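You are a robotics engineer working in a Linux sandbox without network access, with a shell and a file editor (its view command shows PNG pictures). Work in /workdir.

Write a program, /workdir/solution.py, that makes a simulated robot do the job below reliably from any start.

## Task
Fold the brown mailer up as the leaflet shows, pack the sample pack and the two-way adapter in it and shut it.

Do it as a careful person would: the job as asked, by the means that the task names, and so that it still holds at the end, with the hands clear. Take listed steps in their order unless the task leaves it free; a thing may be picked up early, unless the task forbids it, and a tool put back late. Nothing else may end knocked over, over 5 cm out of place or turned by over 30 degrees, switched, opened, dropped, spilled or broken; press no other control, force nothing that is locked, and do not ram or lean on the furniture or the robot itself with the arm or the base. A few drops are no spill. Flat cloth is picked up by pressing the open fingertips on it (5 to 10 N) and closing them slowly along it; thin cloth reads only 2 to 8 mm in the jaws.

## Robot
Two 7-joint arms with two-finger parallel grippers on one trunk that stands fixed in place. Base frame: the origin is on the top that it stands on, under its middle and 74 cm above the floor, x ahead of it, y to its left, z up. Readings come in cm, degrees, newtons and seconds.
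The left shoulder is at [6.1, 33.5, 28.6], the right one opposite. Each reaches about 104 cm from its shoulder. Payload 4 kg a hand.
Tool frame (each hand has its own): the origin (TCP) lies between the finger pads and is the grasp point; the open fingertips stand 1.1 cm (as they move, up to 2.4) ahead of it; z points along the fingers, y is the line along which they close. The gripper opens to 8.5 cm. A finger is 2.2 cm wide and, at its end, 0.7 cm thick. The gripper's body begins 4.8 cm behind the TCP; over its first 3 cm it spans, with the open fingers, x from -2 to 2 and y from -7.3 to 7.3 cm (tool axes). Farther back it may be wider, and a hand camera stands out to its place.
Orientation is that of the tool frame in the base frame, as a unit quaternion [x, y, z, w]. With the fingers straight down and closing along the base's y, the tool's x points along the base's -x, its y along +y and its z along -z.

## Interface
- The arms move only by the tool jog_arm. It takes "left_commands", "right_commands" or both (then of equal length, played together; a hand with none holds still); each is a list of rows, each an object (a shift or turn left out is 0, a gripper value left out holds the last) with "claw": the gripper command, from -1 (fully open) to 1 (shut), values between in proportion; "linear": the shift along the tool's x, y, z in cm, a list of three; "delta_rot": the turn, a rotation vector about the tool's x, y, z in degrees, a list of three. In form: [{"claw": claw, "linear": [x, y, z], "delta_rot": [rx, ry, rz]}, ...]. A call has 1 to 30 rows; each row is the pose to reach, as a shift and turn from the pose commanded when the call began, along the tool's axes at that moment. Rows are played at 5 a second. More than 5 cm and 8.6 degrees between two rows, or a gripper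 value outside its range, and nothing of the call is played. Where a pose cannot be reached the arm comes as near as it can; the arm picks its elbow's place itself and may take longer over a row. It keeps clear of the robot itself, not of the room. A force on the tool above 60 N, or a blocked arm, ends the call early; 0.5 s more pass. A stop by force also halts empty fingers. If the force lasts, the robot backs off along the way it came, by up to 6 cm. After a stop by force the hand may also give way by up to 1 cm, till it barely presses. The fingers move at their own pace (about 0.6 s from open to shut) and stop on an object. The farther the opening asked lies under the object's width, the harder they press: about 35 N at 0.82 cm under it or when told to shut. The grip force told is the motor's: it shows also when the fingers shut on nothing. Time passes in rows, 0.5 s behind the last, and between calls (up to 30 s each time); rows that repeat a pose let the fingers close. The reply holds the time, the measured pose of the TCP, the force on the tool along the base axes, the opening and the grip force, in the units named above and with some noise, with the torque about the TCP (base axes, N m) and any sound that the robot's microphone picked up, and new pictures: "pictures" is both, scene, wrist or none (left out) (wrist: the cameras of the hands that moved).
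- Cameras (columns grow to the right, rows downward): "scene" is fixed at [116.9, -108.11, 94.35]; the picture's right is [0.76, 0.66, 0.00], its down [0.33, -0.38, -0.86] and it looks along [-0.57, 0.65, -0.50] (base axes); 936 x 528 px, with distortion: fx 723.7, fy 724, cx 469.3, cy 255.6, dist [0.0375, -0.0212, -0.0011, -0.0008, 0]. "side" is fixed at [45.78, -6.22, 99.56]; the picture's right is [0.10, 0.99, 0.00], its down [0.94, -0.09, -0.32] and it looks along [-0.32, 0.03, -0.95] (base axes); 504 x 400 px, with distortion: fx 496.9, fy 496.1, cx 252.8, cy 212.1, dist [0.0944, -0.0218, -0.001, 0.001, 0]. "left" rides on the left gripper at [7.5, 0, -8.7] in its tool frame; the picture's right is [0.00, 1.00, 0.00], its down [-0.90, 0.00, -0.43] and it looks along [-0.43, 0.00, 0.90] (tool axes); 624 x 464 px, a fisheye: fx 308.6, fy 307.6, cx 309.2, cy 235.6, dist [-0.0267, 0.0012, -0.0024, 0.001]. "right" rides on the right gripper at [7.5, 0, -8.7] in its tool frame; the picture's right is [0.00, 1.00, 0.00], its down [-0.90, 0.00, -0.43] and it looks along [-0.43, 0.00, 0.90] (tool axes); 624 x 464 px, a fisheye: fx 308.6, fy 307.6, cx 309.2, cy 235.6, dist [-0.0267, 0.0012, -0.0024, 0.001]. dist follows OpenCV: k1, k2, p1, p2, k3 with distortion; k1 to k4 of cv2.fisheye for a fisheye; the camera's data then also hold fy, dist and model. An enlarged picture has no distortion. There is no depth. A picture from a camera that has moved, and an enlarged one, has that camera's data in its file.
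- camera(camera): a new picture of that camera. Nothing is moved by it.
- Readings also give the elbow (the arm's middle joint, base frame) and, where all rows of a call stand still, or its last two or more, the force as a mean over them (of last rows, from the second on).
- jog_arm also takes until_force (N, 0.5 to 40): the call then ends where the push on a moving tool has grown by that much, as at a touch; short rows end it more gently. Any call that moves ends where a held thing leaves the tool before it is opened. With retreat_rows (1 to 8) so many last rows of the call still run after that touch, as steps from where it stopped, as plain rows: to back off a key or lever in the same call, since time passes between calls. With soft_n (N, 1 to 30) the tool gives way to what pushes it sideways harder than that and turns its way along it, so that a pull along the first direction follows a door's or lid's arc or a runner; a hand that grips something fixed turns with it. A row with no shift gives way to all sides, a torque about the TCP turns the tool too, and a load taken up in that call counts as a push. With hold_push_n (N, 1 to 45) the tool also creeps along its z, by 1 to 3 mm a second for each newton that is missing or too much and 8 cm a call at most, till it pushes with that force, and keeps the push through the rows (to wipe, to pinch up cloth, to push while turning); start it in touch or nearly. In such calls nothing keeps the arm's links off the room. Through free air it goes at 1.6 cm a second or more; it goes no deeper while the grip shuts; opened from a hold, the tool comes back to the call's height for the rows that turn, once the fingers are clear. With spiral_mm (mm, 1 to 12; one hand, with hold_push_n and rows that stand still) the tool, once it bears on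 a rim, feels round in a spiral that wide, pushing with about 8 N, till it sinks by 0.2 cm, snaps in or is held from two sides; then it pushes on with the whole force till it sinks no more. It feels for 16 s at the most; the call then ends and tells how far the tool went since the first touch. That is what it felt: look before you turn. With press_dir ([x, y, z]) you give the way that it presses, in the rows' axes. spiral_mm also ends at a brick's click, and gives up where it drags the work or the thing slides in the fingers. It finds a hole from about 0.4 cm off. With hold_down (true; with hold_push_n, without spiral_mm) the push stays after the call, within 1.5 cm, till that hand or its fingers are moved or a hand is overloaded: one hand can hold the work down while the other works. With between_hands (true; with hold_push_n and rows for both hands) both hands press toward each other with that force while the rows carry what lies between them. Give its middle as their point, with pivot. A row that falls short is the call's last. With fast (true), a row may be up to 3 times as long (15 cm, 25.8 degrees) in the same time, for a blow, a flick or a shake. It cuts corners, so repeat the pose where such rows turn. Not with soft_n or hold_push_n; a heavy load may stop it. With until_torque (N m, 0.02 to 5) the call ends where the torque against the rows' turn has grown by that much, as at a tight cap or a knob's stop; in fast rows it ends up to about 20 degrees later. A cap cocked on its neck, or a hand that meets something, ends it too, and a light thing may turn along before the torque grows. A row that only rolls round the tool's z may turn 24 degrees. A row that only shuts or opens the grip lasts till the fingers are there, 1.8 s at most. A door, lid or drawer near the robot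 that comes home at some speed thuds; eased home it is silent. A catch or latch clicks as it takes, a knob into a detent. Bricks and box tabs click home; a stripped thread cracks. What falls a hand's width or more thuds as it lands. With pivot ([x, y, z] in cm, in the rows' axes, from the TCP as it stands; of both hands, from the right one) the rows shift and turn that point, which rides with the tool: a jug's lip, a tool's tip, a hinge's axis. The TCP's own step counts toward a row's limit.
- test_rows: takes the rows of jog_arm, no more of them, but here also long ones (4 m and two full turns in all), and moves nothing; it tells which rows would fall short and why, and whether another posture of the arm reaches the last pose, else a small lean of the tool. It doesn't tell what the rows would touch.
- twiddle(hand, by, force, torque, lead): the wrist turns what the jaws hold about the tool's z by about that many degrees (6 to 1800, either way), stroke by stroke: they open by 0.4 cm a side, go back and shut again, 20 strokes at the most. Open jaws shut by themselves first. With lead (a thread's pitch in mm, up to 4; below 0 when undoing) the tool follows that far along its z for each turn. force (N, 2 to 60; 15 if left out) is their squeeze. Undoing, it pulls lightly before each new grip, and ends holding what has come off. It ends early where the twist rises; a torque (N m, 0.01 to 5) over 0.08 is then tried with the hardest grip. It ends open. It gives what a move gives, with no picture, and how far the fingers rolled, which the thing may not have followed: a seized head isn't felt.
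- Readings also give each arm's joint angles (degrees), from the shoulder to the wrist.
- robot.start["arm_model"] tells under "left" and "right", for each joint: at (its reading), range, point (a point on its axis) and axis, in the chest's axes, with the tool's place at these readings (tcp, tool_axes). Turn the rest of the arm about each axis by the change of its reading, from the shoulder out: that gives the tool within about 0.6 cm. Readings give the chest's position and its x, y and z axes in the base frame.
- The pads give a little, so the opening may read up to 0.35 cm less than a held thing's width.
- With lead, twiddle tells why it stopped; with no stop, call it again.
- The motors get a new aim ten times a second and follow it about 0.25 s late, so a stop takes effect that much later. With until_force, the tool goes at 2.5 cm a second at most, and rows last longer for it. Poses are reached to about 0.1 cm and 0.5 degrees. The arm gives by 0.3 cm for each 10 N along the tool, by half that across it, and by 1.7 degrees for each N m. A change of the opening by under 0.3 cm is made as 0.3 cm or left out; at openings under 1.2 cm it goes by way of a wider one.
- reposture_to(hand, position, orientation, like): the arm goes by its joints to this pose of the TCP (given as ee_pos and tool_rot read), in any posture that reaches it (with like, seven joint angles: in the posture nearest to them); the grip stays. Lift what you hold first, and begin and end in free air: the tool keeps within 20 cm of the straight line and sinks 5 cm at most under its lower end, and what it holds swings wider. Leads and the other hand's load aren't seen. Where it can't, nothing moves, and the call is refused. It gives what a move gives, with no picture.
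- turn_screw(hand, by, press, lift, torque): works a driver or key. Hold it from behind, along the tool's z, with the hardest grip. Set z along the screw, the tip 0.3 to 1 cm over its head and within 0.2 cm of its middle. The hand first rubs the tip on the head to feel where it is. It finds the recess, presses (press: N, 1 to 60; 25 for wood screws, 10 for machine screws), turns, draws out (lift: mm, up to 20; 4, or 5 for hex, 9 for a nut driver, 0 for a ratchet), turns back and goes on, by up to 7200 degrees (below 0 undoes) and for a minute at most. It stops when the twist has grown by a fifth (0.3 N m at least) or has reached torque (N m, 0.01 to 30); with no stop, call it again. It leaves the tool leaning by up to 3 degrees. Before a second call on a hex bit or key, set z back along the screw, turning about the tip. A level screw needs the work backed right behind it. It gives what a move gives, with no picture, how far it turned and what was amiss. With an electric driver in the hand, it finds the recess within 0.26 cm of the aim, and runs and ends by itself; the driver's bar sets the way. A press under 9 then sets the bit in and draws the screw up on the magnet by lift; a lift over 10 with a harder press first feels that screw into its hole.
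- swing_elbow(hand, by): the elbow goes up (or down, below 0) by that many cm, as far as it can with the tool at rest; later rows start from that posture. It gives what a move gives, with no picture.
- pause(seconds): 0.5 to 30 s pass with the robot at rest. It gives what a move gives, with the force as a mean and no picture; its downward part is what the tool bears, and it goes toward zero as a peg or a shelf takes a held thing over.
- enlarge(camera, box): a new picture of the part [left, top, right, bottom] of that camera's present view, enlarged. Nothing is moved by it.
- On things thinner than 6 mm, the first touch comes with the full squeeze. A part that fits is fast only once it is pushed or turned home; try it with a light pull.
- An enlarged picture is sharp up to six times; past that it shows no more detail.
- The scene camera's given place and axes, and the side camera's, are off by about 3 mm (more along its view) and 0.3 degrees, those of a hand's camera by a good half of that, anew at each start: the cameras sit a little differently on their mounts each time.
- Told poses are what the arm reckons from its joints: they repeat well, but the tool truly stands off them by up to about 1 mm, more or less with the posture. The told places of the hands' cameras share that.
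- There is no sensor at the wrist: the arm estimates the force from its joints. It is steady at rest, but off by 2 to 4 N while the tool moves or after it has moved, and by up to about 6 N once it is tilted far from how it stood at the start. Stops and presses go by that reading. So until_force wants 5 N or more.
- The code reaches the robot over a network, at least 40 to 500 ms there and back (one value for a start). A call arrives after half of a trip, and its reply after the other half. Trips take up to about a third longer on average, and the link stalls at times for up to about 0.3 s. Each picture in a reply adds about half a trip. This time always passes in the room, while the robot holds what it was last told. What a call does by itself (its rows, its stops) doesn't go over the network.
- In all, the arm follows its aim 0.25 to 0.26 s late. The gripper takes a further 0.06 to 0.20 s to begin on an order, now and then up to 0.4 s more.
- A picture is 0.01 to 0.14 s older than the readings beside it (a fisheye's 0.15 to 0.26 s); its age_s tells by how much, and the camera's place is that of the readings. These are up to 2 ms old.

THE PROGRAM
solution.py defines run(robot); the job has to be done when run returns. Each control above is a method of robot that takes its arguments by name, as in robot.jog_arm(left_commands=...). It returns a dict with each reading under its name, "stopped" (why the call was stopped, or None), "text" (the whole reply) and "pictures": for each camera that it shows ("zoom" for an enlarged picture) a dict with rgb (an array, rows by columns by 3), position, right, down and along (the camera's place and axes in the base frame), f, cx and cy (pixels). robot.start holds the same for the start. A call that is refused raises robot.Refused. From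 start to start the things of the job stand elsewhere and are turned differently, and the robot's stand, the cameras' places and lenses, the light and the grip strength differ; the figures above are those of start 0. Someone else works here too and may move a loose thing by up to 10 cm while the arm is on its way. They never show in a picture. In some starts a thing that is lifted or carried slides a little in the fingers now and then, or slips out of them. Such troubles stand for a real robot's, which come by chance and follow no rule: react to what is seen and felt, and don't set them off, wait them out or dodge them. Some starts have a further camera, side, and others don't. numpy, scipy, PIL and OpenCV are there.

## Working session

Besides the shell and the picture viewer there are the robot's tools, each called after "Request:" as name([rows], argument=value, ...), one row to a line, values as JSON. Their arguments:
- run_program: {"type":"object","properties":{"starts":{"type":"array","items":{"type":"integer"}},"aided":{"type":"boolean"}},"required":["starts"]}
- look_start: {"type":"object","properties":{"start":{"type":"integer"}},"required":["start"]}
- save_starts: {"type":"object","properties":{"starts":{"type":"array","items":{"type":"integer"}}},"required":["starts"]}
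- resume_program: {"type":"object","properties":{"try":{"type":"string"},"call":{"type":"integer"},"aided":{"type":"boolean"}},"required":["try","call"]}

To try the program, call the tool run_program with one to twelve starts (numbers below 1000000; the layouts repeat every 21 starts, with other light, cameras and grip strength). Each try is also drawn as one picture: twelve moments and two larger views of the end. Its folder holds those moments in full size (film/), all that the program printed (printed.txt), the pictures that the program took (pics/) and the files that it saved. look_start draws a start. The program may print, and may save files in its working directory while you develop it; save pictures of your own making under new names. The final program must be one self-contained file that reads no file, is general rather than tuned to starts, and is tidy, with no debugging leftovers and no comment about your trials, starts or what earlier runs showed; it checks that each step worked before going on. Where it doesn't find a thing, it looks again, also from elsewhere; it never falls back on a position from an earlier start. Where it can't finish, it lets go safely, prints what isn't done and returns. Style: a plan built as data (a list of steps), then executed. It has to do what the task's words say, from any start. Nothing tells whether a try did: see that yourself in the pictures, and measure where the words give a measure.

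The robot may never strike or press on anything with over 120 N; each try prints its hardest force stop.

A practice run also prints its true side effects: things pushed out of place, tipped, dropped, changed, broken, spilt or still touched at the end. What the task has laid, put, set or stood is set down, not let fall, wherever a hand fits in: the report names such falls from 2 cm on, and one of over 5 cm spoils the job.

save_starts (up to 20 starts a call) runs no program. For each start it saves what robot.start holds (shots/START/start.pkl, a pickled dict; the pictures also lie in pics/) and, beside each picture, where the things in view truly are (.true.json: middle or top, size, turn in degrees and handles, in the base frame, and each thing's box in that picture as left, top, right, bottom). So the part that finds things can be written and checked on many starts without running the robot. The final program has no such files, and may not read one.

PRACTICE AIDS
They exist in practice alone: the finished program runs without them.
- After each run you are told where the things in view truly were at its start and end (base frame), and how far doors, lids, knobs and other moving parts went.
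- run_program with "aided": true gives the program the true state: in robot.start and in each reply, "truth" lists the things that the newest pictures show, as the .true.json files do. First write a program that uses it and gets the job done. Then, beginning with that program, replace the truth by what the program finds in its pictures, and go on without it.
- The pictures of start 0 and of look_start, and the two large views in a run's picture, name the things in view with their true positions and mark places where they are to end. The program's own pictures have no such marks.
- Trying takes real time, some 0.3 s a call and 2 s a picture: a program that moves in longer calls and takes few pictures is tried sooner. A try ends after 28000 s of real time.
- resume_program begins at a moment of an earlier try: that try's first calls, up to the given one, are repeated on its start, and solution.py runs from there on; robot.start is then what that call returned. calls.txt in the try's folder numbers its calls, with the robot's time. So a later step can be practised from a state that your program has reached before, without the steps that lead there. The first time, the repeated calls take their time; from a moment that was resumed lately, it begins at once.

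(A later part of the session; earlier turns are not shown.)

```bash
cd /workdir && cat src/b_vis.py && cat t25.py && PYTHONPATH=. python3 t34.py
```

```text
# ---------------------------------------------------------------- the things' shapes and colours

def ramp(value, low, high):
    return np.clip((value - low) / (high - low), 0, 1)


def tints(rgb):
    """Brightness, red over blue and green over both, the last two as shares of the whole."""
    red, green, blue = np.moveaxis(rgb, -1, 0)
    total = red + green + blue + 15
    return total / 3, (red - blue) / total, (green - (red + blue) / 2) / total


def is_card(rgb):
    light, warm, green = tints(rgb)
    return ramp(warm, .05, .10) * ramp(green, -.04, -.02) * ramp(green, .07, .05) * ramp(light, 30, 45)


def is_blue(rgb):
    light, warm, green = tints(rgb)
    return ramp(warm, -.10, -.18) * ramp(green, .07, .04) * ramp(light, 25, 40)


def is_white(rgb):
    light, warm, green = tints(rgb)
    return ramp(light, 105, 150) * ramp(abs(warm), .10, .07) * ramp(abs(green), .06, .04)


def is_table(rgb):
    light, warm, green = tints(rgb)
    return ramp(light, 150, 120) * ramp(abs(warm), .10, .07) * ramp(abs(green), .05, .03)


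class Part:
    """A convex prism; with a parent, it turns up about a hinge that runs across `outward`."""

    def __init__(self, outline, top=.3, bottom=0., parent=None, hinge=(0, 0), outward=(1, 0)):
        corners = cv2.convexHull(np.float32(outline))[:, 0].astype(float)
        sides = np.roll(corners, -1, 0) - corners
        normals = unit(sides[:, ::-1] * [1, -1])
        self.parent, self.corners = parent, corners
        self.hinge, self.axis = np.r_[hinge, .15], np.array([outward[1], -outward[0], 0])
        self.normals = np.r_[lifted(normals, 0), [[0, 0, 1], [0, 0, -1]]]
        self.offsets = np.r_[(normals * corners).sum(1), top, -bottom]
        lines = [(np.r_[a, z], np.r_[b, 0]) for a, b in zip(corners, sides) for z in (bottom, top)]
        lines += [(np.r_[a, bottom], np.array([0, 0, top - bottom])) for a in corners]
        rim = [(a + b * (k + .5) / n, unit(b)) for a, b in lines
               for n in [int(np.linalg.norm(b) / .7)] for k in range(n)]
        self.rim, self.tangents = map(np.array, zip(*rim))
        face = lifted(grid(*[np.arange(a + .6, b, 1.1) for a, b in zip(corners.min(0), corners.max(0))]), top)
        self.face = face[(face @ self.normals[:-2].T < self.offsets[:-2] - .35).all(1)]

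    def hit(self, origin, rays, limit):
        speed, room = rays @ self.normals.T, self.offsets - self.normals @ origin
        with np.errstate(divide="ignore", invalid="ignore"):
            reach = room / speed
        enter = np.where(speed < 0, reach, 0).max(1)
        leave = np.where(speed >= 0, reach, np.inf).min(1)
        return enter < np.minimum(leave, limit)


def mailer_parts():
    parts = {
        "floor": Part(rectangle(-9.33, 9.33, -5.9, 5.9)),
        "front": Part(rectangle(-9, 9, -12.2, -5.9), parent="floor", hinge=(0, -5.9), outward=(0, -1)),
        "back": Part(rectangle(-9, 9, 5.9, 12.2), parent="floor", hinge=(0, 5.9), outward=(0, 1)),
        "lid": Part(rectangle(-8.25, 8.25, 12.2, 23.63), parent="back", hinge=(0, 12.2), outward=(0, 1)),
        "tuck": Part(symmetric([(7.75, 23.63), (7.75, 27.35), (7.16, 28.76), (5.75, 29.35)]),
                     parent="lid", hinge=(0, 23.63), outward=(0, 1)),
    }
    ear = [(9, 6.2), (14.1, 6.2), (14.4, 6.5), (14.4, 10.4), (11.95, 11.75), (9, 12.03)]
    wing = [(8.25, 23.05), (13.6, 21.1), (13.6, 17.4), (12.05, 14.74), (10.67, 13.4), (9.28, 12.6), (8.25, 12.43)]
    for h in HANDS:
        for name, outline, parent, hinge in (
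                ("front ear", [(x, -y) for x, y in ear], "front", 9),
                ("back ear", ear, "back", 9),
                ("wing", wing, "lid", 8.25),
                ("outer", rectangle(9.33, 15.63, -6.1, 6.1), "floor", 9.33),
                ("ridge", rectangle(15.63, 16.3, -5.9, 5.9), ("outer", h), 15.63),
                ("inner", [(16.3, -5.63), (22.45, -5.35), (22.45, 5.35), (16.3, 5.63)], ("ridge", h), 16.3)):
            parts[name, h] = Part([(h * x, y) for x, y in outline],
                                  parent=parent, hinge=(h * hinge, 0), outward=(h, 0))
    return parts


class Thing:
    """A shape with a colour. Its state holds its place and the angle of each hinge."""

    def __init__(self, name, parts, colour):
        self.name, self.parts, self.colour = name, parts, colour
        self.state = dict.fromkeys(["x", "y", "z", "yaw", "pitch"] + [k for k in parts if parts[k].parent], 0.)

    def __getitem__(self, key):
        return self.state[key]

    def varied(self, changes):
        other = copy.copy(self)
        other.state = {**self.state, **changes}
        return other

    def at(self, x, y, yaw):
        return self.varied({"x": x, "y": y, "yaw": yaw})

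    @property
    def centre(self):
        return np.array([self["x"], self["y"]])

    @property
    def place(self):
        return np.array([self["x"], self["y"], self["yaw"]])

    def frames(self):
        rotation = turn([0, 0, self["yaw"]]) @ turn([0, self["pitch"], 0])
        frames = {None: rigid(rotation, [self["x"], self["y"], self["z"]])}
        for key, part in self.parts.items():
            swing = turn(part.axis * self.state.get(key, 0))
            frames[key] = frames[part.parent] @ rigid(swing, part.hinge - swing @ part.hinge)
        return frames

    def points(self, kind, keys=None):
        frames = self.frames()
        return np.concatenate([moved(frames[k], getattr(self.parts[k], kind)) for k in keys or self.parts])

    def tangents(self):
        frames = self.frames()
        return np.concatenate([p.tangents @ frames[k][:3, :3].T for k, p in self.parts.items()])

    def hit(self, origin, targets, limit=np.inf):
        """Whether the rays from the origin through the targets meet the thing; the targets are at 1."""
        frames, found = self.frames(), np.zeros(len(targets), bool)
        for key, part in self.parts.items():
            rotation, shift = frames[key][:3, :3], frames[key][:3, 3]
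            found |= part.hit((origin - shift) @ rotation, (targets - origin) @ rotation, limit)
        return found

    def branch(self, key):
        """The part and all that hang on it."""
        return [key] + [k for child, p in self.parts.items() if p.parent == key for k in self.branch(child)]


# ---------------------------------------------------------------- seeing

TABLE_GREY, CARD_BROWN = 58, 72


def white_balance(views):
    """The gains that make the table grey in one camera's views. It is the darkest thing near the robot."""
    colours = np.concatenate([view.near_table() for view in views])
    if len(colours) < 100:
        return np.ones(3)
    darkest = colours[np.argsort(colours.sum(1))][len(colours) // 20:len(colours) // 4].mean(0)
    return np.clip(darkest.mean() / darkest, .8, 1.25)


class View:
    """One picture with its camera, corrected by `mount` and `gains`, and the balls that stand for the robot in it."""

    def __init__(self, name, picture, mount, gains, balls):
        self.name, self.picture, self.balls, self.screens = name, picture, balls, []
        self.place(mount)
        self.develop(gains)

    def develop(self, gains):
        """Takes the colour cast out, and brings an underexposed scene picture up to the table's usual grey."""
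        rgb = self.picture["rgb"]
        self.rgb = np.float32(rgb * gains ** ramp(rgb, 255., 215.))
        table = self.near_table() if self.name == "scene" else []
        grey = np.percentile(table.mean(1), 35) if len(table) > 50 else TABLE_GREY
        if grey < .7 * TABLE_GREY:
            self.rgb *= TABLE_GREY / max(grey, 8)

    def near_table(self):
        """The colours seen on the table near the robot."""
        points = lifted(grid(np.arange(6, 28), np.arange(-48, 49, 2)), 0)
        return self.colours(points)[self.sees(points)]

    def past(self, screen):
        """The same view, blind to what a known thing hides."""
        other = copy.copy(self)
        other.screens = self.screens + [screen]
        return other

    def place(self, mount):
        axes = np.array([self.picture[k] for k in ("right", "down", "along")])
        self.origin = self.picture["position"] + mount[:3] @ axes
        self.axes = turn(mount[3:]).T @ axes

    def pixels(self, points):
        lens = self.picture
        x, y, z = np.moveaxis((points - self.origin) @ self.axes.T, -1, 0)
        k = lens.get("dist")
        if lens.get("model") == "fisheye":
            radius = np.hypot(x, y) + 1e-9
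            angle = np.minimum(np.arctan2(radius, z), 1.5)
            scale = angle * np.polyval([*k[3::-1], 1], angle ** 2) / radius
            a, b = x * scale, y * scale
        else:
            a, b = np.clip([x, y] / np.maximum(z, 1e-3), -1.2, 1.2)
            if k is not None:
                r2 = a * a + b * b
                scale = np.polyval([k[4], k[1], k[0], 1], r2)
                a, b = (a * scale + 2 * k[2] * a * b + k[3] * (r2 + 2 * a * a),
                        b * scale + 2 * k[3] * a * b + k[2] * (r2 + 2 * b * b))
        return lens["f"] * a + lens["cx"], lens.get("fy", lens["f"]) * b + lens["cy"]

    def colours(self, points):
        u, v = (np.float32(c).reshape(len(points), -1) for c in self.pixels(points))
        return cv2.remap(self.rgb, u, v, cv2.INTER_LINEAR).reshape(points.shape)

    def sees(self, points):
        """Whether the points are in the picture and not behind the robot."""
        u, v = self.pixels(points)
        rows, columns = self.rgb.shape[:2]
        seen = (u > 6) & (u < columns - 7) & (v > 6) & (v < rows - 7)
        if self.picture.get("model") == "fisheye":
            seen &= np.hypot(u - columns / 2, v - rows / 2) < .48 * columns
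        rays, centres = points[seen] - self.origin, self.balls[:, :3] - self.origin
        along = unit(rays) @ centres.T
        nearest = np.clip(along, 0, np.linalg.norm(rays, axis=1)[:, None])
        misses = (centres ** 2).sum(1) - 2 * nearest * along + nearest ** 2
        seen[seen] = (misses > self.balls[:, 3] ** 2).all(1)
        for screen in self.screens:
            seen[seen] = ~screen.hit(self.origin, points[seen], .98)
        return seen

    def outline(self, thing):
        """The visible points of the thing's silhouette: their indices, places and outward normals."""
        points = thing.points("rim")
        index = np.flatnonzero(self.sees(points))
        points = points[index]
        normals = unit(np.cross(points - self.origin, thing.tangents()[index]))
        normals[thing.hit(self.origin, points + .03 * normals)] *= -1
        keep = thing.hit(self.origin, points - .25 * normals)
        for distance in (.03, .35, .7):
            keep &= ~thing.hit(self.origin, points + distance * normals)
        return index[keep], points[keep], normals[keep]

    def edges(self, thing, reach):
        """For each silhouette point, how far out the picture shows the edge, and how surely."""
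        index, points, normals = self.outline(thing)
        if len(index) < 4:
            return index[:0], points[:0], normals[:0], np.zeros(0), np.zeros(0)
        pixel = np.linalg.norm(points - self.origin, axis=1) / self.picture["f"]
        count = int(min(reach / np.median(pixel), 40)) + 6
        offsets = np.arange(-count, count + 1) * pixel[:, None]
        colours = self.colours(points[:, None] + offsets[..., None] * normals[:, None])
        inside = cv2.blur(thing.colour(cv2.blur(colours, (3, 1))), (2, 1))
        gate = inside[:, 2:-5] * (1 - inside[:, 6:-1])
        slope = np.linalg.norm(colours[:, 2:] - colours[:, :-2], axis=-1)
        merit = gate * slope[:, 3:-2] / (1 + (offsets[:, 4:-3] / reach) ** 2)
        rows, best = np.arange(len(index)), merit.argmax(1)
        around = np.stack([slope[rows, best + 3 + k] for k in range(-2, 3)], 1) ** 2 + 1e-6
        offset = offsets[rows, best + 4] + pixel * (around @ np.arange(-2, 3)) / around.sum(1)
        return index, points, normals, offset, gate[rows, best] * ramp(slope[rows, best + 3], 5, 20)


def evidence(views, colour, points):
    """For each point: in how many views it has the colour, and in how many it plainly has not."""
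    has, lacks = np.zeros((2, len(points)))
    for view in views:
        seen = view.sees(points)
        if seen.any():
            match = colour(view.colours(points[seen]))
            has[seen] += match
            lacks[seen] += 1 - match
    return has, lacks


def search(thing, views, xs, ys, yaws, ring=False, keep=1):
    """The places, on a grid of 1 cm, where the thing's colour best fills its shape."""
    shape = thing.at(0, 0, 0)
    inner = shape.points("face")
    inner = inner[::1 + len(inner) // 400]
    outer = np.zeros((0, 3))
    if ring:
        outer = grid(np.arange(-30, 31), np.arange(-30, 35)).astype(float)
        gap = np.linalg.norm(outer[:, None] - shape.points("rim")[:, :2], axis=-1).min(1)
        outer = lifted(outer, inner[:, 2].min() * .7)
        outer = outer[(gap > 1.5) & (gap < 2.6) & ~shape.hit(np.array([0, 0, 1e4]), outer)]
    points, signs = np.r_[inner, outer], np.r_[np.ones(len(inner)), -np.ones(len(outer))]
    margin = int(np.linalg.norm(points[:, :2], axis=1).max()) + 2
    xs, ys = (np.arange(int(a) - margin, int(b) + margin + 1) for a, b in (xs, ys))
    levels, layers = np.round(points[:, 2] / 1.5), []
    for level in np.unique(levels):
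        for sign in np.unique(signs[levels == level]):
            chosen = points[(levels == level) & (signs == sign)]
            has, lacks = evidence(views, thing.colour, lifted(grid(xs, ys), chosen[:, 2].mean()))
            worth = has - 1.5 * lacks if sign > 0 else .3 * lacks - has
            layers.append((chosen[:, :2], np.float32(worth / (has + lacks + 1)).reshape(len(xs), len(ys))))
    scores = []
    for yaw in yaws:
        score = 0
        for chosen, worth in layers:
            kernel = np.zeros((2 * margin + 1,) * 2, np.float32)
            cells = np.round(chosen @ turn([0, 0, yaw])[:2, :2].T).astype(int) + margin
            np.add.at(kernel, tuple(cells.T), 1)
            score = score + cv2.matchTemplate(worth, kernel, cv2.TM_CCORR)
        scores.append(score)
    scores, found = np.array(scores), []
    for _ in range(keep):
        k, i, j = np.unravel_index(scores.argmax(), scores.shape)
        found.append(thing.at(xs[margin + i], ys[margin + j], yaws[k]))
        scores[:, max(i - 5, 0):i + 6, max(j - 5, 0):j + 6] = -np.inf
    return found


def fit(thing, views, doubts, mounts=None, reaches=(2, 1.2, .7, .4, .3)):
    """Pulls the thing's silhouette onto the edges in the pictures.

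    `doubts` names the free entries of its state with how far each may be off. With `mounts`,
    the cameras' corrections are found as well and written there.
    """
    keys, names = list(doubts), sorted({view.name for view in views})
    spreads = [doubts[k] for k in keys]
    for name in names:
        size = (1 if name in HAND_NAME.values() else 2) * (.17 if mounts else .04)
        spreads += [size] * 6
    prior = np.diag(np.array(spreads, float) ** -2)
    start, change = thing, np.zeros(len(spreads))
    for reach in reaches:
        rim = thing.points("rim")
        motion = np.stack([thing.varied({k: thing[k] + .01}).points("rim") - rim for k in keys], -1) / .01
        rows, targets, weights = [], [], []
        for view in views:
            index, points, normals, offset, sure = view.edges(thing, reach)
            row = np.zeros((len(index), len(spreads)))
            row[:, :len(keys)] = np.einsum("pi,pik->pk", normals, motion[index])
            first = len(keys) + 6 * names.index(view.name)
            row[:, first:first + 3] = -normals @ view.axes.T
            row[:, first + 3:first + 6] = -np.radians(np.cross(points - view.origin, normals) @ view.axes.T)
            pixel = np.linalg.norm(points - view.origin, axis=1) / view.picture["f"]
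            rows.append(row), targets.append(offset), weights.append(sure / (.1 ** 2 + pixel ** 2))
        rows, targets, weights = np.concatenate(rows), np.concatenate(targets), np.concatenate(weights)
        step = np.zeros(len(spreads))
        for scale in np.array([1, .5, .3, .3]) * reach:
            weighted = rows.T * weights / (1 + ((targets - rows @ step) / scale) ** 2) ** 2
            step = np.linalg.solve(weighted @ rows + prior, weighted @ targets - prior @ change)
        if not mounts:
            step[len(keys):] = 0
        change += step
        thing = start.varied({k: start[k] + change[i] for i, k in enumerate(keys)})
        if mounts:
            for i, name in enumerate(names):
                mounts[name] = mounts[name] + step[len(keys) + 6 * i:][:6]
            for view in views:
                view.place(mounts[view.name])
    return thing


def support(thing, views):
    """The share of the thing's visible silhouette that the pictures bear out."""
    found = [view.edges(thing, .4)[3:] for view in views]
    offset, sure = (np.concatenate(column) for column in zip(*found))
    return np.sum((sure > .4) & (abs(offset) < .3)) / (len(sure) + 8)


def credit(item, views):
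    """How well a block stands out in the pictures: by its edges, its own colour and another one all round it."""
    rim = item.points("rim")
    around = rim + 1.6 * lifted(unit(rim[:, :2] - item.centre), 0)
    around[:, 2] = item["z"]
    has, lacks = evidence(views, item.colour, item.points("face"))
    stray, bare = evidence([view.past(item) for view in views], item.colour, around)
    return (support(item, views) ** .5 * ramp(has.sum() / (has + lacks + .05).sum(), .4, .75)
            * ramp(stray.sum() / (stray + bare + .02).sum(), .3, .1) * ramp((bare > .5).mean(), .25, .65))


def likeliest(thing, views, choices, keys):
    """Of several variations of the thing's state, the one whose parts `keys` best explain the pictures."""
    options = [thing.varied(choice) for choice in choices]
    points = np.concatenate([option.points("face", keys) for option in options])
    points = points[::1 + len(points) // 2500]
    scores = np.zeros(len(options))
    for view in views:
        seen = points[view.sees(points)]
        if len(seen):
            match = 2 * thing.colour(view.colours(seen)) - 1
            scores += [match @ option.hit(view.origin, seen) for option in options]
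    return options[np.flatnonzero(scores >= scores.max() - 2)[0]]


def chain(points, radius):
    """Balls (x, y, z, radius) that cover a line through the points."""
    pieces = [np.linspace(a, b, 2 + int(np.linalg.norm(np.subtract(a, b)) / radius))
              for a, b in zip(points, points[1:])]
    return lifted(np.concatenate(pieces), radius)


def tool_frame(reading, hand):
    name = HAND_NAME[hand]
    return rigid(Rotation.from_quat(reading[name + "_tool_rot"]).as_matrix(), reading[name + "_ee_pos"])


def hand_balls(tool, opening, with_camera=True):
    balls = [chain(moved(tool, [(0, 0, -31), (0, 0, -16)]), 5.2)]
    for side in (1, -1):
        finger = [(0, side * (opening / 2 + .5), 1.2), (0, side * (opening / 2 + 1), -2), (0, side * 5.3, -6)]
        balls += [chain(moved(tool, finger), 1.7), chain(moved(tool, [(0, side * 2, -7), (0, side * 2, -13)]), 3.8)]
    if with_camera:
        balls.append(chain(moved(tool, [(7.5, -3.5, -10.5), (7.5, 3.5, -10.5), (-4, 0, -11)]), 2.8))
    return np.concatenate(balls)


def robot_balls(reading, camera):
    balls = [chain([(0, 0, 2), (0, 0, 10)], 5.5), chain([(0, 0, 10), (0, 0, 90)], 2.5)]
    for hand, name in HAND_NAME.items():
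        tool = tool_frame(reading, hand)
        joints = [shoulder(hand) * [1, 1, 0], shoulder(hand), reading[name + "_elbow"], moved(tool, (0, 0, -31))]
        balls += [chain(joints, 5.6), hand_balls(tool, reading[name + "_width"], camera != name)]
    return np.concatenate(balls)

import sys,glob,pickle,numpy as np,re
exec(''.join(open(f).read() for f in sorted(glob.glob('/workdir/src/[a-y]_*.py'))))
def load(f):
    d=pickle.load(open(f,'rb'))
    views=[View(n,{**p,'rgb':cv2.imdecode(p['rgb'],1)},d['mounts'][n],d.get('gains',{}).get(n,np.ones(3)),b) for n,p,b in d['views']]
    box=Thing("mailer", mailer_parts(), is_card);box.state=d['box']
    return d,views,box
def inbox(runs):
    for r in runs:
        for log in sorted(glob.glob('/workdir/runs/%03d_*/log.txt'%r)):
            for l in open(log):
                m=re.match(r'I (\d+) (adapter|sample pack) .*true \(\[(.*), (.*), 1\.3\], (.*)\)',l)
                if m: yield log[14:-8],m[2],log[:-7]+'look%03d.pkl'%int(m[1]),[float(m[k]) for k in (3,4,5)]
def mk(name):
    return {"sample pack": Thing("sample pack", {"body": Part(rectangle(-4.5, 4.5, -2.5, 2.5), ITEM_TOP)}, is_blue),
            "adapter": Thing("adapter", {"body": Part(rectangle(-2.7, 2.7, -2, 2), ITEM_TOP)}, is_white)}[name]
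if __name__=='__main__':
  for run,name,f,t in inbox([54,55,56,57,58,63]):
    d,views,box=load(f)
    if len(views)!=1 or name!='adapter': continue
    v=views[0];it=mk(name).varied(d['items'][name])
    c=v.colours(it.points('face'));a=[np.median(x) for x in tints(c)]
    fl=box.points('face',['floor']);fl=fl[v.past(box).past(it).past(mk('sample pack').varied(d['items']['sample pack'])).sees(fl+[0,0,.2])];b=[np.median(x) for x in tints(v.colours(fl))]
    print(run,v.name,'item %.0f %.3f %.3f'%tuple(a),'floor %.0f %.3f %.3f'%tuple(b),'credit %.2f'%max(credit(s,[v.past(box)]) for s in looks_of(it)))Traceback (most recent call last):
  File "/workdir/t34.py", line 1, in <module>
    from t25 import *
  File "/workdir/t25.py", line 2, in <module>
    exec(''.join(open(f).read() for f in sorted(glob.glob('/workdir/src/[a-y]_*.py'))))
    ~~~~^^^^^^^^^^^^^^^^^^^^^^^^^^^^^^^^^^^^^^^^^^^^^^^^^^^^^^^^^^^^^^^^^^^^^^^^^^^^^^^
  File "<string>", line 11, in <module>
ModuleNotFoundError: No module named 'cv2'
```

```bash
cd /workdir && cat src/h_plan.py src/z_dbg.py && ls runs | sed 's/_start.*//' | uniq -c | tail -30 && ls runs/082_start4204
```

```text
# ---------------------------------------------------------------- the plan

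Step = namedtuple("Step", "what action arguments tries needed", defaults=[True])
LEAD, OTHER = "lead hand", "other hand"

PLAN = [
    Step("find the mailer", survey, (), 3),
    Step("stand a back ear up as a handle", raise_handle, (LEAD,), 3),
    Step("turn the mailer round", turn_round, (LEAD,), 3),
    Step("lay the sample pack out of the way", make_room, ("sample pack", False), 3, needed=False),
    Step("lay the adapter out of the way", make_room, ("adapter", False), 3, needed=False),
    Step("fold the front wall up", raise_front, (), 4),
    Step("slide the mailer out to the work place", carry_blank, (), 4),
    Step("lay the sample pack within reach", make_room, ("sample pack", True), 3, needed=False),
    Step("lay the adapter within reach", make_room, ("adapter", True), 3, needed=False),
    Step("fold the first front ear in", fold_front_ear, (OTHER,), 3),
    Step("fold the first back ear in", fold_back_ear, (OTHER,), 4),
    Step("fold the second front ear in", fold_front_ear, (LEAD,), 3),
    Step("fold the second back ear in", fold_back_ear, (LEAD,), 4),
    Step("set the front wall upright", true_front, (LEAD,), 2),
    Step("fold the back wall up", raise_back, (LEAD,), 4),
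    Step("bring the mailer before the robot", centre_box, (LEAD,), 3),
    Step("roll the first side wall in", roll_side, (LEAD,), 4),
    Step("change hands", take_wall, (LEAD,), 2),
    Step("roll the second side wall in", roll_side, (OTHER,), 4),
    Step("set the box back from the table's edge", set_box_back, (LEAD,), 3),
    Step("pack the sample pack", pack, ("sample pack",), 8),
    Step("pack the adapter", pack, ("adapter",), 8),
    Step("fold the lid's wings in", fold_wings, (OTHER,), 3),
    Step("crease the tuck flap", crease_tuck, (OTHER,), 2),
    Step("shut the lid", shut_lid, (OTHER,), 2),
]


def steadies(job, hand):
    """Whether the hand keeps the half-folded mailer in shape."""
    pinches = job.holds[hand] in ("back ear", "side wall") and .1 < job.arms.width(hand) < 1.4
    return pinches or job.holds[hand] == "press"


def back_off(job, hands):
    """Lets go of whatever the hands hold and takes them clear of the work."""
    for hand in sorted(hands, key=lambda h: job.arms.aim[h][2]):
        try:
            if job.holds[hand] in job.items:
                put_down(job, hand)
            elif job.holds[hand] not in (None, "press"):
                let_go(job, hand, min(job.arms.width(hand) + 2.5, 8.5))
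            retire(job, [hand])
        except (Failed, job.arms.robot.Refused) as trouble:
            print(f"The {HAND_NAME[hand]} hand could not back off: {trouble}.")


def carry_out(job, step):
    for _ in range(step.tries):
        hands = {LEAD: job.lead, OTHER: -job.lead}
        try:
            untangle(job)
            step.action(job, *[hands.get(argument, argument) for argument in step.arguments])
            return True
        except (Failed, job.arms.robot.Refused) as trouble:
            print(f"Trouble with '{step.what}': {trouble}.")
            back_off(job, [hand for hand in HANDS if not steadies(job, hand)])
    back_off(job, HANDS)
    return False


def run(robot):
    job = Job(robot)
    for number, step in enumerate(PLAN):
        if not carry_out(job, step) and step.needed:
            print("Not done: " + "; ".join(left.what for left in PLAN[number:]) + ".")
            return
    print("The mailer is folded, packed and shut.")

# ======== DEV WRAPPER
import pickle, sys, builtins, time
_L=open('log.txt','w');_T={};_S={'n':0,'look':0,'shown':{},'low':99,'job':None}
def log(*a): _L.write(' '.join(map(str,a))+'\n');_L.flush()
def print(*a): builtins.print(*a);log('!!',*a)
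_K={'front':'front wall','back':'back wall','lid':'lid','tuck':'tuck flap','outer':'outer wall','ridge':'wall top','inner':'inner wall','wing':'lid wing','front ear':'front ear','back ear':'back ear'}
def _tn(k): return _K[k] if isinstance(k,str) else ('right ' if k[1]>0 else 'left ')+_K[k[0]]
def _sn(k): return {'front':'fw','back':'bw','lid':'lid','tuck':'tk'}[k] if isinstance(k,str) else {'outer':'O','ridge':'T','inner':'I','wing':'W','front ear':'fe','back ear':'be'}[k[0]]+('L' if k[1]>0 else 'R')
def _who():
    f=sys._getframe(2);n=[]
    while f and f.f_code.co_name!='carry_out':
        if f.f_code.co_name not in('move','travel','call','<listcomp>','views','_look','<lambda>','act'): n.append(f.f_code.co_name)
        f=f.f_back
    return '<'.join(n[:2])
def _changes():
    out=[]
    for k in _S['job'].box.parts:
        t=_T.get(_tn(k)) if k!='floor' else None
        if t and abs(t['now']-_S['shown'].get(k,0))>1.5: _S['shown'][k]=t['now'];out.append(f"{_sn(k)}={t['now']:.0f}")
    for n in ('brown mailer','sample pack','two-way adapter'):
        if n in _T:
            t=_T[n];v=np.r_[t['centre'],t['yaw']/8,t['tilt']/8]
            if np.abs(v-_S['shown'].get(n,0)).max()>.15: _S['shown'][n]=v;out.append(f"{n[0]}@{t['centre']} {t['yaw']:.0f}/{t['tilt']}".replace(', ',','))
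    for n in _T:
        if 'hinge' not in _T[n] and 'now' not in _T[n] and n in('leaflet','masking tape','marker pen'):
            v=np.r_[_T[n]['centre']];o=_S['shown'].setdefault(n,v)
            if np.abs(v-o).max()>.35: _S['shown'][n]=v;out.append(f"MOVED {n}{v}")
    return ' '.join(out)
class _Spy:
    def __init__(s,r): s._r=r;s.start=r.start;s.Refused=r.Refused;s.note(r.start)
    def note(s,r):
        for t in r.get('truth') or []: _T[t['name'].replace('brown mailer ','')]=t
    def __getattr__(s,name):
        def call(**kw):
            _S['n']+=1;r=getattr(s._r,name)(**kw);s.note(r);_S['t']=r.get('clock',_S.get('t',0))
            if name=='test_rows' and 'fall short' in r['text']: log('. test',r['text'][:4],re.search(r'\(row.*?;.*?;',r['text']+'(row;;')[0][:90])
            if name=='jog_arm':
                ex=[l[:230] for l in r['text'].split('\n') if not l.startswith(('clock','left_','right_','chest','stops so far')) and 'joints allow' not in l]
                f=lambda v:','.join('%.0f'%x for x in v)
                F=[f"{n[0].upper()}F({f(r[n+'_contact_force'])})w{r[n+'_width']:.1f}" for n in('left','right') if n+'_commands' in kw and np.linalg.norm(r[n+'_contact_force'])>5.5 and 'hold_push_n' not in kw]
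                low=[f"{n}elbow({f(r[n+'_elbow'])})" for n in('left','right') if n+'_commands' in kw and r[n+'_elbow'][2]<33]
                ch=_changes()
                if ex or F or ch or low: log('*' if [e for e in ex if 'left the tool' not in e and 'click' not in e] or low or 'MOVED' in ch else '.',f"#{_S['n']} t{r['clock']:.0f}",_who(),*F,*low,ch,*[e if 'left the tool' not in e else 'LEFT' for e in ex])
            return r
        return call
def _err(job):
    t=_T.get('brown mailer');b=job.box
    if not t: return 'at %.1f,%.1f,%.1f '%(b['x'],b['y'],b['yaw'])+' '.join(f"{_sn(k)}={b[k]:.0f}" for k in job.folds)
    e=b.centre-t['centre'][:2]
    return 'err %.2f,%.2f,%.1f '%(*e,wrap(b['yaw']-t['yaw']))+' '.join(f"{_sn(k)}{b[k]-_T[_tn(k)]['now']:+.0f}" for k in job.folds if _tn(k) in _T and abs(b[k]-_T[_tn(k)]['now'])>2.5)
def _dump(job,tag):
    _S['look']+=1
    pickle.dump(dict(tag=tag,views=[(v.name,{**v.picture,'rgb':cv2.imencode('.png',v.picture['rgb'])[1]},v.balls) for v in job.views],mounts=job.eyes.mounts,gains=job.eyes.gains,box=job.box.state,folds=dict(job.folds),truth=dict(_T),items={k:v.state for k,v in job.items.items()}),open('look%03d.pkl'%_S['look'],'wb'))
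_look0=Job.look
def _look(job):
    try: return _look0(job)
    finally: _dump(job,_who());log('L',f"{_S['look']} #{_S['n']}",_who(),'s%.2f'%support(job.box,job.views),_err(job))
Job.look=_look
_angle0=Job.angle
def _angle(job,key,ch):
    a=_angle0(job,key,ch);log('A',_sn(key),'%.1f'%a,'true',_T.get(_tn(key),{}).get('now'));return a
Job.angle=_angle
_sight0=Job.sight
def _sight(job,name,views,near=None,**k):
    it=_sight0(job,name,views,near,**k);t=_T.get({'adapter':'two-way adapter'}.get(name,name));keep=job.views;job.views=views;_dump(job,'sight '+name);job.views=keep
    log('I',_S['look'],name,it and '%.1f,%.1f,%.0f s%.2f'%(it['x'],it['y'],it['yaw'],support(it,views)),'true',t and (t['centre'],t['yaw']));return it
Job.sight=_sight
_cg0=choose_grasp
def choose_grasp(job,item,leans,dest):
    t=time.time();c=_cg0(job,item,leans,dest);log('G',item.name,c and (c[0].hand,round(c[0].facing),c[0].lean,c[1][:4].round().tolist()),'%.0fs'%(time.time()-t));return c
def _state(job): return dict(box=job.box.state,folds=dict(job.folds),holds=dict(job.holds),edge=job.edge,table_end=job.table_end,backdrop=job.backdrop,lead=job.lead,mounts=job.eyes.mounts,gains=job.eyes.gains,cameras=job.eyes.cameras,found=set(job.found),items={k:v.state for k,v in job.items.items()},aim={h:job.arms.aim[h].tolist() for h in HANDS},n=_S['n'])
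_co0=carry_out
def carry_out(job,step):
    log('==',PLAN.index(step),step.what,[np.round(job.arms.reading[n+'_joint angles'][:3]).astype(int).tolist() for n in('left','right')],f"#{_S['n']} t{_S.get('t',0):.0f}");pickle.dump(_state(job),open('state%02d.pkl'%PLAN.index(step),'wb'))
    ok=_co0(job,step)
    if step is PLAN[0]: job.views=job.overview;_dump(job,'survey')
    if step is PLAN[0]: log('E %.1f'%(job.edge or 0),_err(job))
    return ok
def run(robot):
    job=_S['job']=Job(_Spy(robot))
    if NOSIDE: job.eyes.cameras=job.eyes.cameras[:3]
    if RESUME:
        s=RESUME;job.box.state=s['box'];job.folds=s['folds'];job.holds=s['holds'];job.edge=s['edge'];job.table_end=s.get('table_end',s['edge']);job.backdrop=s.get('backdrop');job.lead=s['lead'];job.eyes.mounts={k:np.array(v) for k,v in s['mounts'].items()};job.found=s['found'];job.eyes.gains.update({k:np.array(v) for k,v in s.get('gains',{}).items()});_S['n']=s['n']
        for k,v in s['items'].items(): job.items[k].state=v
        job.arms.aim={h:np.array(v) for h,v in s['aim'].items()}
    for step in PLAN[FIRST:LAST]:
        if not carry_out(job,step) and step.needed: log('FAILED',step.what);break
    else: log('DONE',f"t{_S.get('t',0):.0f}")
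    log('END',_changes())
_gl0=glance_at_back_wall
def glance_at_back_wall(job):
    v=job.eyes.views;keep=job.views
    def spy(*a): job.views=v(*a);return job.views
    job.eyes.views=spy
    try: a=_gl0(job)
    finally: del job.eyes.views
    _dump(job,'glance');job.views=keep;log('B',_S['look'],'glance %.0f'%a,'true',_T.get('back wall',{}).get('now'));return a
_pr0=Arms.press
def _press(a,hand,force,*k,**kw):
    z=a.aim[hand][2];_pr0(a,hand,force,*k,**kw)
    if sys._getframe(1).f_code.co_name=='seat_tabs': log('P press from %.2f to %.2f'%(z,a.aim[hand][2]),a.force(hand).round(0),'clicks',a.clicks,'lean',a.aim[hand][4:6].round(0))
Arms.press=_press
      6 049
      1 050
      1 051
      1 052
      6 053
      1 054
      1 055
      8 056
      6 057
      8 058
     12 063
      1 064
      1 065
      1 066
      1 067
     12 068
      8 069
      1 070
      1 071
      1 072
     12 073
      5 074
      1 075
      1 076
      1 077
      1 078
      1 079
     12 080
     12 081
      1 082
calls.txt
film
film.png
log.txt
look001.pkl
look002.pkl
look003.pkl
look004.pkl
look005.pkl
look006.pkl
look007.pkl
look008.pkl
look009.pkl
look010.pkl
look011.pkl
look012.pkl
look013.pkl
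look014.pkl
look015.pkl
look016.pkl
look017.pkl
look018.pkl
look019.pkl
look020.pkl
look021.pkl
look022.pkl
look023.pkl
look024.pkl
look025.pkl
look026.pkl
look027.pkl
look028.pkl
look029.pkl
look030.pkl
look031.pkl
look032.pkl
look033.pkl
look034.pkl
pics
printed.txt
solution.py
state00.pkl
state01.pkl
state02.pkl
state03.pkl
state04.pkl
state05.pkl
state06.pkl
state07.pkl
state08.pkl
state09.pkl
state10.pkl
state11.pkl
state12.pkl
```

```bash
cd /workdir && echo $PYTHONPATH && python3 t34.py; grep -h '^A' runs/0{56,57,58,63,69,74,82}_*/log.txt | grep -v None | awk '{k=substr($2,1,2); e=$3-$5; n[k]++; if (e>4||e<-4) {b[k]++; print}} END{for(k in n) print k,n[k],b[k]}'
```

```text
left 94 [70.  64.7 54.7 46.7 36.7]
right 64 [29.  31.4 14.3  3.3  0.3]
scene 87 [ 32.   36.   11.1  -6.9 -10.9]
[3.49721581e+01 8.33513280e-02 9.06530498e+01] 85.01104396050377 0.9361702127659575
left 97 [73.  67.6 57.6 48.6 36.6]
right 62 [29.  32.  15.9  5.9  2.9]
scene 85 [ 30.   34.    8.1  -9.9 -13.9]
A feL 85.8 true 90.7
A feL 86.0 true 90.5
A fw 77.9 true 85.4
A beL 88.7 true 84.5
A beL 88.4 true 83.8
A beL 88.5 true 83.6
A bw 56.3 true 51.7
A bw 55.7 true 51.4
A bw 88.3 true 84.2
A bw 87.4 true 78.4
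A bw 84.1 true 73.7
A bw 81.4 true 69.4
A bw 85.8 true 66.5
A tk 47.3 true 62.3
A tk 49.3 true 58.7
A fw 71.3 true 84.1
A beL 88.2 true 84.0
A lid 75.0 true 64.4
A beL 88.4 true 83.9
A tk 46.2 true 62.1
fw 151 2
tk 80 3
be 98 5
li 240 1
fe 188 2
bw 231 7
```

```bash
cd /workdir && grep -n "\.angle(\|likeliest(\|gape_of" src/[a-y]*.py && cat src/g_shut.py && grep -B1 -h '^A' runs/082_*/log.txt | head -20; nproc
```

```text
src/b_vis.py:369:def likeliest(thing, views, choices, keys):
src/d_job.py:55:        box = likeliest(self.box, self.views, [{key: a} for a in choices], self.box.branch(key))
src/e_fold.py:119:        angle = job.angle("front", (88, 100, 75, 60, 45, 30, 15, 0))
src/e_fold.py:236:    require(job.angle(("front ear", hand), (86, 60, 40, 20, 0, -20)) > 50, "the front ear is not folded in")
src/e_fold.py:249:    require(job.angle(("back ear", side), (86, 60, 40, 20, 0)) > 65, "the back ear does not stand")
src/e_fold.py:297:        angle = job.angle("front", (86,))
src/e_fold.py:343:        if abs(job.angle("back", (goal, goal - 10, goal - 25, goal - 45)) - goal) > 12:
src/e_fold.py:353:    return likeliest(job.box, job.eyes.views(), choices, job.box.branch("back"))["back"]
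src/e_fold.py:359:        return job.angle("back", (job.folds["back"], *range(0, 91, 10)))
src/e_fold.py:569:    box = likeliest(job.box.varied(job.folds), job.views, choices, keys)
src/e_fold.py:592:        if job.angle(("front ear", hand), (86, 75, 60, 40)) < 78:
src/e_fold.py:637:    gape = gape_of(job, 91, 80, 70, 60, 45, 30)
src/g_shut.py:5:def gape_of(job, *choices):
src/g_shut.py:7:    job.angle("lid", [180 - back - gape for gape in choices])
src/g_shut.py:37:    wings = {h: job.angle(("wing", h), (82, 55, 28, 0)) if ("wing", h) in job.folds else 0 for h in HANDS}
src/g_shut.py:74:    require(gape_of(job, 27, 15, 40, 55, 70, 85) < 48, "the lid has sprung open")
src/g_shut.py:103:    gape_of(job, 40, 30, 20, 50)
src/g_shut.py:104:    require(job.angle("tuck", (60, 75, 45, 30, 15, 0)) > 37, "the tuck flap is not creased")
src/g_shut.py:124:    gape = gape_of(job, 0, 22, 40)
src/g_shut.py:127:    require(job.angle("tuck", (90, 60, 30)) > 75, "the tuck flap is outside")

# ---------------------------------------------------------------- shutting the lid
# The lid's `gape` is 0 when it is shut and 90 when it stands upright.

def gape_of(job, *choices):
    back = job.folds["back"]
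    job.angle("lid", [180 - back - gape for gape in choices])
    return 180 - job.box["back"] - job.box["lid"]


def on_wing(box, hand, angle, gape, opening=0., away=0.):
    p = at(box, hand, 8.25 + 2.8 * cos(angle), 6.2 - 2.8 * sin(angle), 13.85,
           90 - angle, 4 * cos(angle), -4 * sin(angle), opening)
    return withdrawn(swung(p, at(box, LEFT, 0, 6.2, 6.45)[:3], (90 - gape) * np.r_[heading(box["yaw"]), 0]), away)


def on_lid(box, hand, gape, above=0.):
    return by_corner(at(box, hand, 3, 6.75 - 5.5 * cos(gape) + .15 * sin(gape),
                        6.45 + 5.5 * sin(gape) + .15 * cos(gape) + above, 90))


def heel(box, hand, ahead, height):
    """A hand leaning forward, by its fingertips' rear edge, from the box's middle and the walls' top."""
    return at(box, hand, 0, -ahead - 1.1 * cos(12), 6.45 + height - 1.1 * sin(12), 0, 0, -12)


def on_tuck(box, hand, gape, slope, along=3.3, above=0.):
    """On the tuck flap, which rises by `slope` from the lid's edge."""
    off = .15 + above
    return heel(box, hand, -5.85 + 11.43 * cos(gape) + along * cos(slope) - off * sin(slope),
                11.43 * sin(gape) + along * sin(slope) + off * cos(slope))


def fold_wings(job, hand):
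    """Both hands turn the wings in and lower the lid; this hand then presses the lid down to crease it."""
    arms, gape = job.arms, check_open_box(job)
    wings = {h: job.angle(("wing", h), (82, 55, 28, 0)) if ("wing", h) in job.folds else 0 for h in HANDS}
    if gape < 48 and min(wings.values()) > 70:
        return
    box, high, low = job.box, 93 if min(wings.values()) < 70 else gape, 43 if job.backdrop else 38

    def drop_wing(h):
        arms.move({h: on_wing(box, h, 90, low)}, step=.5)
        arms.move({h: opened(arms.aim[h], 2.6)}, step=.5, dwell=2)
        job.holds[h] = None
        aside = np.r_[6 * h * heading(box["yaw"]), 3]
        away = withdrawn(arms.aim[h], 4.5)
        arms.travel({h: [away, shifted(away, aside), shifted(away, 1.5 * aside) * [1, 1, 1, 1, .6, .6, 1]]}, step=2)

    for h in HANDS:
        arms.lift_elbow(h)
        job.folds["wing", h] = wings[h]
    arms.travel({h: [shifted(on_wing(box, h, wings[h], gape, 3.5, 7), np.r_[9 * h * heading(box["yaw"]), 0]),
                     on_wing(box, h, wings[h], gape, 3.5, 6)] for h in HANDS})
    arms.move({h: on_wing(box, h, wings[h], gape, 3.5) for h in HANDS})
    job.holds = dict.fromkeys(HANDS, "wing")
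    arms.move({h: on_wing(box, h, wings[h], gape) for h in HANDS}, step=.5, dwell=2)
    for h in HANDS:
        check_pinch(job, h, .3)
    arms.move({h: [on_wing(box, h, *k) for k in np.linspace((wings[h], gape), (98, high), 13)[1:]] for h in HANDS})
    arms.move({h: [raised(on_wing(box, h, 98, g), -.1) for g in np.linspace(high - 5, low, 10)] for h in HANDS})
    for h in HANDS:
        check_pinch(job, h, .3)
    job.folds.update({"lid": 90 - low, "back": 90, ("wing", LEFT): 90, ("wing", RIGHT): 90})
    drop_wing(hand)
    arms.travel({hand: [at(box, hand, 18, -5, 24, 45), on_lid(box, hand, low, 10), on_lid(box, hand, low, 1)]})
    box = job.look()
    arms.move({hand: on_lid(box, hand, low)}, step=.5)
    drop_wing(-hand)
    arms.move({hand: [on_lid(box, hand, g) for g in (37, 30, 22, 14, 7, 0, -1)]}, dwell=10)
    require(arms.measured(hand)[2] - arms.aim[hand][2] < .5, "the lid does not go down")
    arms.move({hand: [on_lid(box, hand, g) for g in (7, 14, 22, 30, 37, 43)] + [on_lid(box, hand, 43, 8)]})
    clear(job, *HANDS)
    require(gape_of(job, 27, 15, 40, 55, 70, 85) < 48, "the lid has sprung open")


def hold_box(job, hand):
    """Presses on the top of a side wall."""
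    if job.holds[hand] != "press":
        p = at(job.look(), hand, 9.95, 2.5, 6.8, 90, 10)
        job.arms.travel({hand: [raised(p, 10), p]})
        job.holds[hand] = "press"
        job.arms.press(hand, 30)
        require(job.arms.aim[hand][2] > 6, "the side wall was missed")
    return job.look()


def crease_tuck(job, hand):
    """Breaks the tuck flap's crease over the front wall, then pushes the flap under the lid."""
    arms, box = job.arms, hold_box(job, -hand)
    arms.travel({hand: [raised(on_tuck(box, hand, 40, 40, 4.9, 2), 2) + [0, 12 * hand, 0, 0, 0, 0, 0],
                        on_tuck(box, hand, 40, 40, 4.9, 2)]})
    arms.move({hand: [on_tuck(box, hand, g, g, 4.9, g / 20) for g in (30, 20, 10, 3)]})
    for angles in ((0, 8, 16, 24), (32, 40, 48), (55, 61)):
        arms.move({hand: [heel(box, hand, 6.05 + (4.4 - a / 150) * cos(a), .2 - (4.4 - a / 150) * sin(a))
                          for a in angles]}, step=.6, dwell=1)
    arms.move({hand: [heel(box, hand, 10, -2.5), heel(box, hand, 13, -.3)]}, step=1, dwell=2)
    arms.move({hand: [heel(box, hand, *k) for k in ((10, -.3), (8.5, 0), (7, .6), (5.5, .8), (3.6, .8))]}, step=.6)
    arms.wait(3)
    arms.move({hand: heel(box, hand, 13, .8)}, step=1)
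    arms.travel({hand: heel(box, hand, 14, 14)})
    job.folds.update({"lid": 50, "tuck": 60})
    gape_of(job, 40, 30, 20, 50)
    require(job.angle("tuck", (60, 75, 45, 30, 15, 0)) > 37, "the tuck flap is not creased")


def shut_lid(job, hand):
    """Steers the tuck flap in behind the front wall and presses the lid home."""
    arms, box = job.arms, hold_box(job, -hand)
    arms.travel({hand: [heel(box, hand, 13, 14), on_tuck(box, hand, 50, -8, above=2)]})
    arms.move({hand: [on_tuck(box, hand, g, g - 58) for g in (50, 44, 38, 33)]}, step=1)
    bending = (33, -35), (33, -45), (33, -55), (33, -65), (34, -75), (34, -86)
    lowering = (29, -87), (24, -86), (20, -85)
    for path in (bending, lowering):
        arms.move({hand: [on_tuck(box, hand, *k) for k in path]}, step=.6)
    off = on_tuck(box, hand, 20, -84, above=1.2)
    arms.move({hand: [off, raised(off, 7)]}, step=2)
    arms.travel({hand: [at(box, hand, 0, -3.5, z, 0, 0, -5) for z in (14, 11)]})
    arms.move({hand: at(box, hand, 0, -3.5, 6.6, 0, 0, -5)}, step=.6, dwell=5)
    arms.rise(hand, 6)
    clear(job, *HANDS)
    job.folds["tuck"] = 90
    arms.travel({h: at(box, h, 15, 7, 18, 85) for h in HANDS})
    gape = gape_of(job, 0, 22, 40)
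    arms.travel({h: at(box, h, 14, -5, 18, 85, opening=8.5) for h in HANDS})
    require(gape < 7, "the lid does not stay shut")
    require(job.angle("tuck", (90, 60, 30)) > 75, "the tuck flap is outside")

L 11 #60 angle<_angle s0.87 err 0.08,0.05,0.2 
A fw 89.2 true 88.4
--
L 27 #142 angle<_angle s0.94 err 0.08,-0.02,0.3 feL-3
A feL 85.9 true 89.1
--
L 29 #159 angle<_angle s0.91 err 0.12,-0.12,0.5 feL-3
A beL 85.9 true 85.4
--
L 32 #178 angle<_angle s0.95 err -0.05,0.02,0.6 feL-3
A feR 85.1 true 85.1
--
L 34 #194 angle<_angle s0.94 err -0.03,0.11,0.5 feL-3
A beR 85.0 true 84.1
2
```

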